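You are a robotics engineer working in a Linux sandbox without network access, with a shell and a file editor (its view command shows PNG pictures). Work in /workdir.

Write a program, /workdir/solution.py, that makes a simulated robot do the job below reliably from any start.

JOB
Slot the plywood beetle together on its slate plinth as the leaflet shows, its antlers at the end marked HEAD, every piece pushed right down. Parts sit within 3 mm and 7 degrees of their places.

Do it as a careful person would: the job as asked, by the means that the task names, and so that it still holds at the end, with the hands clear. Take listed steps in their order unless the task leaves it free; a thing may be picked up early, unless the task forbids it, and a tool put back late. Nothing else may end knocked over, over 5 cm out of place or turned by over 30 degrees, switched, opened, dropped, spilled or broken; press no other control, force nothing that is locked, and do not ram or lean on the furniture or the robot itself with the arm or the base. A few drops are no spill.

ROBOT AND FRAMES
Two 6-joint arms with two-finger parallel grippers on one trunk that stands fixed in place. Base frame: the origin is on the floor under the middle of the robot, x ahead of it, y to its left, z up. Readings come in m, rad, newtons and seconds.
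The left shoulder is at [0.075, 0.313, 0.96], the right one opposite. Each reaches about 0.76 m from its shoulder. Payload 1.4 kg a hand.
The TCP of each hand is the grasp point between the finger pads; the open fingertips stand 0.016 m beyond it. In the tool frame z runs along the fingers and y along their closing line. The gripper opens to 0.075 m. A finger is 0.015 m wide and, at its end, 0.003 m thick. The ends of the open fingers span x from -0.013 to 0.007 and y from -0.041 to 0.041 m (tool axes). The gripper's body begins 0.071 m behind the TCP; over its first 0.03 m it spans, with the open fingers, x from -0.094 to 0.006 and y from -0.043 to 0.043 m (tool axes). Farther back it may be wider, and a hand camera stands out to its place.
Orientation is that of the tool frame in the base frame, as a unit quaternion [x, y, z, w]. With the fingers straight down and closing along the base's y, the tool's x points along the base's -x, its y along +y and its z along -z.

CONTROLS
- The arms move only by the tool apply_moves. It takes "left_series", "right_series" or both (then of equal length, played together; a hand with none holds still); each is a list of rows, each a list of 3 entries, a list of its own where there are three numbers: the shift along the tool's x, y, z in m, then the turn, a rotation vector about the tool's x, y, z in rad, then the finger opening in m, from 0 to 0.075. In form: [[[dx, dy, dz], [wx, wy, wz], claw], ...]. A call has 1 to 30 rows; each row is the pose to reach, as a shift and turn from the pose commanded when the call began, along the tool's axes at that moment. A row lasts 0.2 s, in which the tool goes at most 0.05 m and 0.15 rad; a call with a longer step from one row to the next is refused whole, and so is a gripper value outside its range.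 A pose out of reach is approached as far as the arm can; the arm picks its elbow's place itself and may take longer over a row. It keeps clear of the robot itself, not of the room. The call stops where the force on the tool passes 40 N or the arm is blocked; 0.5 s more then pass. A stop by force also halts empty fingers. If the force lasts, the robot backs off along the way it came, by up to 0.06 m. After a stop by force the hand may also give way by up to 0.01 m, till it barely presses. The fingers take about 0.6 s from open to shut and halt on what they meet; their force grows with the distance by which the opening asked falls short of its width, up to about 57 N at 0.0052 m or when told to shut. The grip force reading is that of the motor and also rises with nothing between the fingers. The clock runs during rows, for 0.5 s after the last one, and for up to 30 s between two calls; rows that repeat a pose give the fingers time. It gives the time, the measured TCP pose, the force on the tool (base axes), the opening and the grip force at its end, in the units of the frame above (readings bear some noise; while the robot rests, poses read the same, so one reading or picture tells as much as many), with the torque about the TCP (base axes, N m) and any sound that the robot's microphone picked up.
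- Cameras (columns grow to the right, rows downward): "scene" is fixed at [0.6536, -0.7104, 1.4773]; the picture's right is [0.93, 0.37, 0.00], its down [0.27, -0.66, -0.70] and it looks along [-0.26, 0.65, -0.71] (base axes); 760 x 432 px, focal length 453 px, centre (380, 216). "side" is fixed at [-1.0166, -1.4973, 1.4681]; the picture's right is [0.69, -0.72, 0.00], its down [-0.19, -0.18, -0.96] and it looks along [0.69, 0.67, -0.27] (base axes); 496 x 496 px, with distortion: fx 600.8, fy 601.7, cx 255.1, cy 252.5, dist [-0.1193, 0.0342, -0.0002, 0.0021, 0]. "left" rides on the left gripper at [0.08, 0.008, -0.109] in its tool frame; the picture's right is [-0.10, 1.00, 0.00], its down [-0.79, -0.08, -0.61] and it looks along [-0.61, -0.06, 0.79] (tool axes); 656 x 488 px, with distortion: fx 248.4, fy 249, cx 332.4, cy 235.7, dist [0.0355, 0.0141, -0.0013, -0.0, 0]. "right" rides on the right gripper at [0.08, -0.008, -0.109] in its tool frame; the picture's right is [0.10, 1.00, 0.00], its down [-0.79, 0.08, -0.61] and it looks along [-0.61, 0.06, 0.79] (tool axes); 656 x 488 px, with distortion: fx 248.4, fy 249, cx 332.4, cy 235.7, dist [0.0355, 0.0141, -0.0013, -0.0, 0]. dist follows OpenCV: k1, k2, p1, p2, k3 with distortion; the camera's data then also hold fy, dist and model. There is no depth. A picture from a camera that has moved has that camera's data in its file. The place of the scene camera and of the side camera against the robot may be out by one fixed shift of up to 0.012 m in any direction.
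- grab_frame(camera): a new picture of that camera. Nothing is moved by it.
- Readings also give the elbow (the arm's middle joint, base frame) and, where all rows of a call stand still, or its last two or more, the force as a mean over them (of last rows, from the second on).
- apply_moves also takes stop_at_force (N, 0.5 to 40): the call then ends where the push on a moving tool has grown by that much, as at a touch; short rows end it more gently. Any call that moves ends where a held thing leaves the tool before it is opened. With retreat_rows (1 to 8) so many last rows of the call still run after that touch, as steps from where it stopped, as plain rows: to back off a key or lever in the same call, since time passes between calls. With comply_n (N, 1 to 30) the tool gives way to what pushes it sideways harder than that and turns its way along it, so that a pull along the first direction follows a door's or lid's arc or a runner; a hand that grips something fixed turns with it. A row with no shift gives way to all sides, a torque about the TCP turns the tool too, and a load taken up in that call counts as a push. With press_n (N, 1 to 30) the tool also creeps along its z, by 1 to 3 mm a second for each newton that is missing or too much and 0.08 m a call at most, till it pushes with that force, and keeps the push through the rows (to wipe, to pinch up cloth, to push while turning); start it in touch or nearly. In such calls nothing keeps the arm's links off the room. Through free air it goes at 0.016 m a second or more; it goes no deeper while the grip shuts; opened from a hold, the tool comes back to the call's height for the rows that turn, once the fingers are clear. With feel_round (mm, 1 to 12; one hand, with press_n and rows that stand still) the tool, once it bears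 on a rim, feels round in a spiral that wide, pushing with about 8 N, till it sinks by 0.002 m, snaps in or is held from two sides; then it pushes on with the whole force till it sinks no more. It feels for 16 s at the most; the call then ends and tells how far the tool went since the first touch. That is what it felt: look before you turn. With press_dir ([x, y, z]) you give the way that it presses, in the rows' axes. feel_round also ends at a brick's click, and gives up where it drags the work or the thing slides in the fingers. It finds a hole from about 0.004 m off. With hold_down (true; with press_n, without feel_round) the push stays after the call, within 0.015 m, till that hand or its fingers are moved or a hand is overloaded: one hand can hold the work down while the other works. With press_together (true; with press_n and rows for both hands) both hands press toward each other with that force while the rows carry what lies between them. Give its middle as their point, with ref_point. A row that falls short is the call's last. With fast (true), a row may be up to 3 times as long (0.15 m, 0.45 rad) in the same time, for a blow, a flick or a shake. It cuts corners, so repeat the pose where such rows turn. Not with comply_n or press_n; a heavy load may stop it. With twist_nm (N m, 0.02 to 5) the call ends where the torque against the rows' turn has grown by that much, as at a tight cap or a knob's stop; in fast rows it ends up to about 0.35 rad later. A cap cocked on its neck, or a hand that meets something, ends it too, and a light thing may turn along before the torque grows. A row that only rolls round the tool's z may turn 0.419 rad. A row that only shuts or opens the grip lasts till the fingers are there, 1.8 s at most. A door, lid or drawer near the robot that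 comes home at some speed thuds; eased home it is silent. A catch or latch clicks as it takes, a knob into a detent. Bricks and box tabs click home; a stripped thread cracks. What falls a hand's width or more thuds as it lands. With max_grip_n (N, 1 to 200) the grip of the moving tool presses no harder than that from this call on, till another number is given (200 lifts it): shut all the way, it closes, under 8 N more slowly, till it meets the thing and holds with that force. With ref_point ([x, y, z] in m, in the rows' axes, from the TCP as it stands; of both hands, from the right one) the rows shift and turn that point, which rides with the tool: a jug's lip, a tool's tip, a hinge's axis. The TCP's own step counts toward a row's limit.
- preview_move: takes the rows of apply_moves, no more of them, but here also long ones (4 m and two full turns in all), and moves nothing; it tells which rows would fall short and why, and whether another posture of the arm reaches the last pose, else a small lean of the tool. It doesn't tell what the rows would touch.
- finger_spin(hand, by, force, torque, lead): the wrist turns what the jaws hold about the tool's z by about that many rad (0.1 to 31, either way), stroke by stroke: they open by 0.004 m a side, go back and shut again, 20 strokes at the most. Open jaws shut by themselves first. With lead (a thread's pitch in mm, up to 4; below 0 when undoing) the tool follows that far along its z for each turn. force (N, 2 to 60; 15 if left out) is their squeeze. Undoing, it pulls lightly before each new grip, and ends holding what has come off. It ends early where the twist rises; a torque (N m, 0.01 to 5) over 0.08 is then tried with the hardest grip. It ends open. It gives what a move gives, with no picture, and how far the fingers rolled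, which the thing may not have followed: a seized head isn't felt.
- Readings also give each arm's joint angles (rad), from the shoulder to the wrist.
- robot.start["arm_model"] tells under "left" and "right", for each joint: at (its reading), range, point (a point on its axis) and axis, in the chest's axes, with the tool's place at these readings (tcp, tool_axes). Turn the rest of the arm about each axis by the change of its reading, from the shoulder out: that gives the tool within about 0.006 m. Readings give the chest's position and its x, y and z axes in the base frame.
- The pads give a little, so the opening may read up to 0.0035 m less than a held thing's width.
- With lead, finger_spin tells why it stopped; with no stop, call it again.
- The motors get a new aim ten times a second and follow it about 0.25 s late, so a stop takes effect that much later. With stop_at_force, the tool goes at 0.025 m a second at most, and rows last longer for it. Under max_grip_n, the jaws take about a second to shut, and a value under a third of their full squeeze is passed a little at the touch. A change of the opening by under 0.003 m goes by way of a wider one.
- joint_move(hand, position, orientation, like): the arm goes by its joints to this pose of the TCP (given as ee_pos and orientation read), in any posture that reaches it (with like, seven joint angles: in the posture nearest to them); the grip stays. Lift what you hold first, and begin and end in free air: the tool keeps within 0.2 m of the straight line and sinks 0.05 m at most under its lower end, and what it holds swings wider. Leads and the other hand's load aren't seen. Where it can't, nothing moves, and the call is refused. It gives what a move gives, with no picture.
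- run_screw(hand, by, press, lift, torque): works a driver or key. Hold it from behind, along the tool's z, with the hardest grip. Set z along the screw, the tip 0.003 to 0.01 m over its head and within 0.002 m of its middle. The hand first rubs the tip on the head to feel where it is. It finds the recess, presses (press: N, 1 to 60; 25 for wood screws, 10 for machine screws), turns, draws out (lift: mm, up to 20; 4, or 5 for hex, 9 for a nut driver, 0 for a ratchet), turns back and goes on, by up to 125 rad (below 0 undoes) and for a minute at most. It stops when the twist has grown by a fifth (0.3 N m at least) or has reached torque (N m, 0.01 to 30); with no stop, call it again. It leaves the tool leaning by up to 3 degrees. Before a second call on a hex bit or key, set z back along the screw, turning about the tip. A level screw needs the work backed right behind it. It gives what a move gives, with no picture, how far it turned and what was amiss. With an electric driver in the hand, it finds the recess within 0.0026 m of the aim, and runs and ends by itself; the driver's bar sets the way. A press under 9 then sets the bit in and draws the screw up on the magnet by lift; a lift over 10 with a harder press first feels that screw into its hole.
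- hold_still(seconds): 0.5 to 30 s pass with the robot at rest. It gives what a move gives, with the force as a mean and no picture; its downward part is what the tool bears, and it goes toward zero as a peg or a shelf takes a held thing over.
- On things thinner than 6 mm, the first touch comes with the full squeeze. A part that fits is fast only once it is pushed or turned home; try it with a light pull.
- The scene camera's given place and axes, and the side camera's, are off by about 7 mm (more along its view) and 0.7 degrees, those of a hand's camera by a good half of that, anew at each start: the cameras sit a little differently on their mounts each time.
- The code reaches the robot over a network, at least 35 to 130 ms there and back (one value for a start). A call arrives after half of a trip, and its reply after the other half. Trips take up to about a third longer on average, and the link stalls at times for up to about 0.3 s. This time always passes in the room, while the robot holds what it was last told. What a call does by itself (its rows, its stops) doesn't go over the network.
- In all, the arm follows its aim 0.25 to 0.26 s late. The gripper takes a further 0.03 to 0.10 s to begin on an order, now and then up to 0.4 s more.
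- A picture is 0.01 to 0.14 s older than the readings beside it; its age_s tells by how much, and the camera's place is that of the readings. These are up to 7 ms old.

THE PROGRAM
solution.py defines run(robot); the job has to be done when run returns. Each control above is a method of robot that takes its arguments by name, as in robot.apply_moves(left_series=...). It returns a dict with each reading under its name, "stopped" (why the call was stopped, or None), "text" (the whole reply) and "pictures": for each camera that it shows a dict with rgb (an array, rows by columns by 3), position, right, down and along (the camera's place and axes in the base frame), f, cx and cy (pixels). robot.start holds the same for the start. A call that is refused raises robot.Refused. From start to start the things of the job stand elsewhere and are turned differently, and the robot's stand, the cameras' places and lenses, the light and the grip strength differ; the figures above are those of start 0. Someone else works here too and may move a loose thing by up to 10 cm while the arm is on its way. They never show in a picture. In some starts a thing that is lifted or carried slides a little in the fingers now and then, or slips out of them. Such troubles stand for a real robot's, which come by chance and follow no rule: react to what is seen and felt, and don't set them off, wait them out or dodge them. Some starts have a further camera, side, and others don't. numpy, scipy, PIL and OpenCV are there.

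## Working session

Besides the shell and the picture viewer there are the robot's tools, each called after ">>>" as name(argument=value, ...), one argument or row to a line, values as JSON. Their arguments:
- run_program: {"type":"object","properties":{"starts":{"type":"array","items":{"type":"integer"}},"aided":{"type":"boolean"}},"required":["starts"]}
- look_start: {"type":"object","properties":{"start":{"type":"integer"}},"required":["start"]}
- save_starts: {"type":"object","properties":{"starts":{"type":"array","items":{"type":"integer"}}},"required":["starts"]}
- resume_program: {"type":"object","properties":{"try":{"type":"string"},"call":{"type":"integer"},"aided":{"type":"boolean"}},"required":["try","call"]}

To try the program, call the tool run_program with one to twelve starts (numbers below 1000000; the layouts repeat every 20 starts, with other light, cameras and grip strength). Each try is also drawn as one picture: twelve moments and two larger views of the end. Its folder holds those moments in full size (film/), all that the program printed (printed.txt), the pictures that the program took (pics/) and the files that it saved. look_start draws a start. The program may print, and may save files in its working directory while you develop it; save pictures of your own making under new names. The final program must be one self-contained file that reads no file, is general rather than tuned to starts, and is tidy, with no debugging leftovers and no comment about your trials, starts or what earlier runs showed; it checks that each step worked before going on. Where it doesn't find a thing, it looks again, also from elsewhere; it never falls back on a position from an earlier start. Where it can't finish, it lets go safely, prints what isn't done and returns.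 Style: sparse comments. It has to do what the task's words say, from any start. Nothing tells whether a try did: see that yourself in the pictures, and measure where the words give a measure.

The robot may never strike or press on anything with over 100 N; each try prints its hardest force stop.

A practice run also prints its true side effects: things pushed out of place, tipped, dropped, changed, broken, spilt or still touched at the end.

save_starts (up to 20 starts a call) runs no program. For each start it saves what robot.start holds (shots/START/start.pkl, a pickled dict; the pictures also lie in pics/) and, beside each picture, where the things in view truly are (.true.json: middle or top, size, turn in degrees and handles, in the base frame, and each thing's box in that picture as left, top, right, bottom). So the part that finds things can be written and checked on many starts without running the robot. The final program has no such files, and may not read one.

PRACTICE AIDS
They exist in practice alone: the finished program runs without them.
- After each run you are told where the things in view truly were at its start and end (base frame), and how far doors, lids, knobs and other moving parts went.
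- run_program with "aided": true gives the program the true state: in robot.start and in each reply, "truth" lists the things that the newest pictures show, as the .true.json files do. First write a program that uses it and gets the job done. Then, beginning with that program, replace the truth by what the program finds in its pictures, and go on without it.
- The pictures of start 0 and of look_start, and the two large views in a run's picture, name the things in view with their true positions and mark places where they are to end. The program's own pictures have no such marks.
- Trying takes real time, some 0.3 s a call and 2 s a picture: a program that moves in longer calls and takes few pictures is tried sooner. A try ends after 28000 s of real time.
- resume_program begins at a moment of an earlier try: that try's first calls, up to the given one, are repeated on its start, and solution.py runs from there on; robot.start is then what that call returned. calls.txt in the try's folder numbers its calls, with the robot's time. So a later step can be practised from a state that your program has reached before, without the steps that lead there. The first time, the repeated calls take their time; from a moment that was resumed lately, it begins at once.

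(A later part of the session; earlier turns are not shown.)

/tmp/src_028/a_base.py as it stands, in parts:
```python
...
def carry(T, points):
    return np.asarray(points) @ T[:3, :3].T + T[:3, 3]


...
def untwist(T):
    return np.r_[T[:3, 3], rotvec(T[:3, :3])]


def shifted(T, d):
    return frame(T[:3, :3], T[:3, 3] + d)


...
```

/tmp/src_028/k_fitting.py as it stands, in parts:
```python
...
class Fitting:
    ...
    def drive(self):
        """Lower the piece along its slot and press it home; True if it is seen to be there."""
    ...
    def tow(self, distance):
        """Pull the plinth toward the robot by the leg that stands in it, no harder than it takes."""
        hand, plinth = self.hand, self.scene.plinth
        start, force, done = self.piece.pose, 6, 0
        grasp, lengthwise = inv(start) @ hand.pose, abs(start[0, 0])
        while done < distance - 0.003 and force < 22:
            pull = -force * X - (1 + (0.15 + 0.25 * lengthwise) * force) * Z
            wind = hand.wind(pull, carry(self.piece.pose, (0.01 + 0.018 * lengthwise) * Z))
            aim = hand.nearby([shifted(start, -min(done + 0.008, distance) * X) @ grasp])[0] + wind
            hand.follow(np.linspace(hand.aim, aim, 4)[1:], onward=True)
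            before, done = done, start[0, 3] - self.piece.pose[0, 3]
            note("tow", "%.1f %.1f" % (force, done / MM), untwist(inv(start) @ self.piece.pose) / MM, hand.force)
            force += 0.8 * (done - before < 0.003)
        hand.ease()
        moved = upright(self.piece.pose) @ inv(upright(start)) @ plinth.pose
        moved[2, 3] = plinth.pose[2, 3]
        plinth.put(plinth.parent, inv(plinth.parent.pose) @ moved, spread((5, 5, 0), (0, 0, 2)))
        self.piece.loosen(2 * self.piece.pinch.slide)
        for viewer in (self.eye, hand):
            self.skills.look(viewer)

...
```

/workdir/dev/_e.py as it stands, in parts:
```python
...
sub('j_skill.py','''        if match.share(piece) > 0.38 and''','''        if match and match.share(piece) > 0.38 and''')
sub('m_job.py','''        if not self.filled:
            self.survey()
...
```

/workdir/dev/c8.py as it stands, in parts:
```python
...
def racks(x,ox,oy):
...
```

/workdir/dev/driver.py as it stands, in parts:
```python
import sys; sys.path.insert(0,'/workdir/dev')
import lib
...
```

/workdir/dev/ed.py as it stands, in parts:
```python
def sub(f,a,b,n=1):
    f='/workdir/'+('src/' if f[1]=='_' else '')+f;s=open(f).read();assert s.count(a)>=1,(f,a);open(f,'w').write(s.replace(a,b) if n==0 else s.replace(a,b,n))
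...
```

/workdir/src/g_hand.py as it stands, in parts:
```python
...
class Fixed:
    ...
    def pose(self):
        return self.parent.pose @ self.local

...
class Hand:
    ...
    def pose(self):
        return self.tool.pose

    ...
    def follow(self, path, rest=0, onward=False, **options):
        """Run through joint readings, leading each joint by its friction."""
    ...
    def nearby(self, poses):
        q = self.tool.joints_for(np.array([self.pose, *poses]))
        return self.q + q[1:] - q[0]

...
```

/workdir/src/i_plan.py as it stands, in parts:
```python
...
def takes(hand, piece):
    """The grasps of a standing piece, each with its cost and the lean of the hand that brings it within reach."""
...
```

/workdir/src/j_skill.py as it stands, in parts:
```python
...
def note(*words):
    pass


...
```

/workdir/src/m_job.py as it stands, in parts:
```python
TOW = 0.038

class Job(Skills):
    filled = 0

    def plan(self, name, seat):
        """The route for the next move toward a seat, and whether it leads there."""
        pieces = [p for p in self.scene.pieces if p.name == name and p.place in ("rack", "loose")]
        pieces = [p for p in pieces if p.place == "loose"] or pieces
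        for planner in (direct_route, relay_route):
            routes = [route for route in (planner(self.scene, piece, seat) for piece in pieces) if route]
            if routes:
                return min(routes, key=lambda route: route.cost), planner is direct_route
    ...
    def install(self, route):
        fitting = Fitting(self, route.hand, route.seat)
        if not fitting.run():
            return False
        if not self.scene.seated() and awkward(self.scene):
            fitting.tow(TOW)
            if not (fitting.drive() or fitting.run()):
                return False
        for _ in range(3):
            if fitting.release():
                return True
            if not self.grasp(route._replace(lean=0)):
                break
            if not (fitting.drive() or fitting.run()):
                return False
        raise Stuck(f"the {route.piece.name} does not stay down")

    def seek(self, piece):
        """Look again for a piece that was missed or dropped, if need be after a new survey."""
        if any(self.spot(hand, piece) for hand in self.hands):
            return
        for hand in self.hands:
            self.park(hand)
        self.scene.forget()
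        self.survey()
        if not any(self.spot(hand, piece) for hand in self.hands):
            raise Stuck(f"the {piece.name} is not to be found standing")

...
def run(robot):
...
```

```bash
cd /workdir; rm -rf /tmp/src_031; cp -r src /tmp/src_031; cat dev/ed.py dev/build.py; cat > /tmp/e1.py <<'EOF'
import sys; sys.path.insert(0,'/workdir/dev')
from ed import sub,span
sub('k_fitting.py','''        """Pull the plinth toward the robot by the leg that stands in it, no harder than it takes."""
        hand, plinth = self.hand, self.scene.plinth
        start, force, done = self.piece.pose, 6, 0
        grasp, lengthwise = inv(start) @ hand.pose, abs(start[0, 0])
        while done < distance - 0.003 and force < 22:
            pull = -force * X - (1 + (0.15 + 0.25 * lengthwise) * force) * Z
            wind = hand.wind(pull, carry(self.piece.pose, (0.01 + 0.018 * lengthwise) * Z))
            aim = hand.nearby([shifted(start, -min(done + 0.008, distance) * X) @ grasp])[0] + wind
            hand.follow(np.linspace(hand.aim, aim, 4)[1:], onward=True)
            before, done = done, start[0, 3] - self.piece.pose[0, 3]
            note("tow", "%.1f %.1f" % (force, done / MM), untwist(inv(start) @ self.piece.pose) / MM, hand.force)
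            force += 0.8 * (done - before < 0.003)
''','''        """Draw the plinth toward the robot, or back, by the leg that stands in it, no harder than it takes."""
        hand, plinth, way = self.hand, self.scene.plinth, -np.sign(distance) * X
        start, force, done = self.piece.pose, 6, 0
        grasp, lengthwise = inv(start) @ hand.pose, abs(start[0, 0])
        for _ in range(50):
            pull = force * way - (1 + (0.15 + 0.25 * lengthwise) * force) * Z
            wind = hand.wind(pull, carry(self.piece.pose, (0.01 + 0.018 * lengthwise) * Z))
            aim = hand.nearby([shifted(start, (done + 0.008) * way) @ grasp])[0] + wind
            hand.follow(np.linspace(hand.aim, aim, 4)[1:], onward=True)
            before, done = done, (self.piece.pose - start)[:3, 3] @ way
            note("tow", "%.1f %.1f" % (force, done / MM), untwist(inv(start) @ self.piece.pose) / MM, hand.force)
            force += np.clip((0.003 - done + before) / 0.004, -3, 0.8)
            if done > abs(distance) - 0.002 or force > 22:
                break
''')
sub('m_job.py','''            fitting.tow(TOW)
            if not (fitting.drive() or fitting.run()):
                return False
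''','''            self.draw_near(fitting)
            if not (fitting.drive() or fitting.run()):
                return False
''')
sub('m_job.py','''    def seek(self, piece):''','''    def draw_near(self, fitting):
        """Bring the plinth nearer, and back again where a jerk has taken it too far from its place."""
        plinth, rack = self.scene.plinth, self.scene.racks[0]
        self.home = inv(rack.pose) @ plinth.pose if self.home is None else self.home
        for _ in range(4):
            moved = (rack.pose @ self.home - plinth.pose)[:2, 3]
            note("towed", moved / MM)
            if moved[0] > TOW - 0.007 and np.linalg.norm(moved) < TOW_LIMIT:
                return
            fitting.tow(TOW - moved[0] if moved[0] < TOW - 0.007 else TOW - np.linalg.norm(moved))

    def seek(self, piece):''')
sub('m_job.py','TOW = 0.038','TOW, TOW_LIMIT = 0.038, 0.046')
sub('m_job.py','    filled = 0\n','    filled, home = 0, None\n')
EOF
python /tmp/e1.py; grep -n "#####" runs/031_start3{07,16,19,00}/log.txt | grep "##### [01] "; sed -n 1,40p runs/031_start316/calls.txt | tr '\n' ';' | cut -c1-900
```

```text
def sub(f,a,b,n=1):
    f='/workdir/'+('src/' if f[1]=='_' else '')+f;s=open(f).read();assert s.count(a)>=1,(f,a);open(f,'w').write(s.replace(a,b) if n==0 else s.replace(a,b,n))
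def span(f,a,b,new):
    f='/workdir/'+('src/' if f[1]=='_' else '')+f;s=open(f).read();i=s.index(a);j=s.index(b,i+1) if b else len(s);open(f,'w').write(s[:i]+new+s[j:])
import ast,glob,re,sys
HEAD='''"""Slots the plywood beetle together on its plinth.

The hand cameras match a model of the kit against the edges in their pictures. That gives the
poses of the plinth, the racks and the pieces, and also how far the arms are off their readings.
One hand carries a piece and feels it into its slot while the other one watches.
"""
'''
TITLES={'b':'Solids','c':'Pictures','d':'Arm kinematics','e':'The kit','f':'Estimation','g':'Hands','h':'The scene','i':'Planning','j':'Skills','k':'Fitting a piece','m':'The job'}
parts=[]
for f in sorted(glob.glob('/workdir/src/[a-z]_*.py')):
    s=open(f).read();L=s.split('\n');drop=set()
    for n in ast.walk(ast.parse(s)):
        if isinstance(n,ast.Expr) and isinstance(n.value,ast.Call) and getattr(n.value.func,'id','')=='note': drop|=set(range(n.lineno-1,n.end_lineno))
        if isinstance(n,ast.FunctionDef) and n.name in('note','said'): drop|=set(range(n.lineno-1,n.end_lineno+1+(n.name=='note')))
    s='\n'.join(l for i,l in enumerate(L) if i not in drop).strip('\n')
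    k=f.split('/')[-1][0]
    parts.append(('# ---- %s ----\n\n'%TITLES[k] if k in TITLES else '')+s)
out=HEAD+'\n\n\n'.join(parts)+'\n'
compile(out,'solution.py','exec');assert 'note(' not in out and 'said' not in out
open(sys.argv[1] if len(sys.argv)>1 else '/workdir/solution.py','w').write(out);print(len(out.split('\n')),'lines; longest',max(map(len,out.split('\n'))))
runs/031_start307/log.txt:7: 133 ##### 0 call 20 cpu 29
runs/031_start307/log.txt:46: 283 ##### 1 call 64 cpu 34
runs/031_start316/log.txt:7: 166 ##### 0 call 20 cpu 36
runs/031_start316/log.txt:50: 376 ##### 1 call 76 cpu 44
runs/031_start319/log.txt:7: 156 ##### 0 call 20 cpu 31
runs/031_start319/log.txt:54: 335 ##### 1 call 70 cpu 36
runs/031_start300/log.txt:7: 165 ##### 0 call 20 cpu 34
runs/031_start300/log.txt:57: 359 ##### 1 call 74 cpu 37
1 0.9 s joint_move;2 3.5 s apply_moves;3 4.7 s hold_still;4 4.8 s grab_frame;5 12.8 s joint_move;6 15.4 s apply_moves;7 16.6 s hold_still;8 16.7 s grab_frame;9 26.0 s apply_moves;10 27.1 s hold_still;11 27.3 s grab_frame;12 32.4 s apply_moves;13 33.7 s hold_still;14 33.8 s grab_frame;15 41.1 s apply_moves;16 42.2 s hold_still;17 42.4 s grab_frame;18 50.7 s apply_moves;19 51.8 s hold_still;20 51.9 s grab_frame;21 67.6 s apply_moves;22 68.7 s apply_moves;23 69.8 s hold_still;24 69.9 s grab_frame;25 74.0 s apply_moves;26 75.2 s apply_moves;27 77.2 s apply_moves;28 78.7 s apply_moves;29 85.4 s apply_moves;30 88.5 s apply_moves;31 93.6 s apply_moves;32 94.8 s hold_still;33 94.9 s grab_frame;34 96.4 s hold_still;35 96.6 s grab_frame;36 101.4 s apply_moves;37 102.7 s apply_moves;38 103.8 s hold_still;39 103.9 s grab_frame;40 107.2 s apply_moves;
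```

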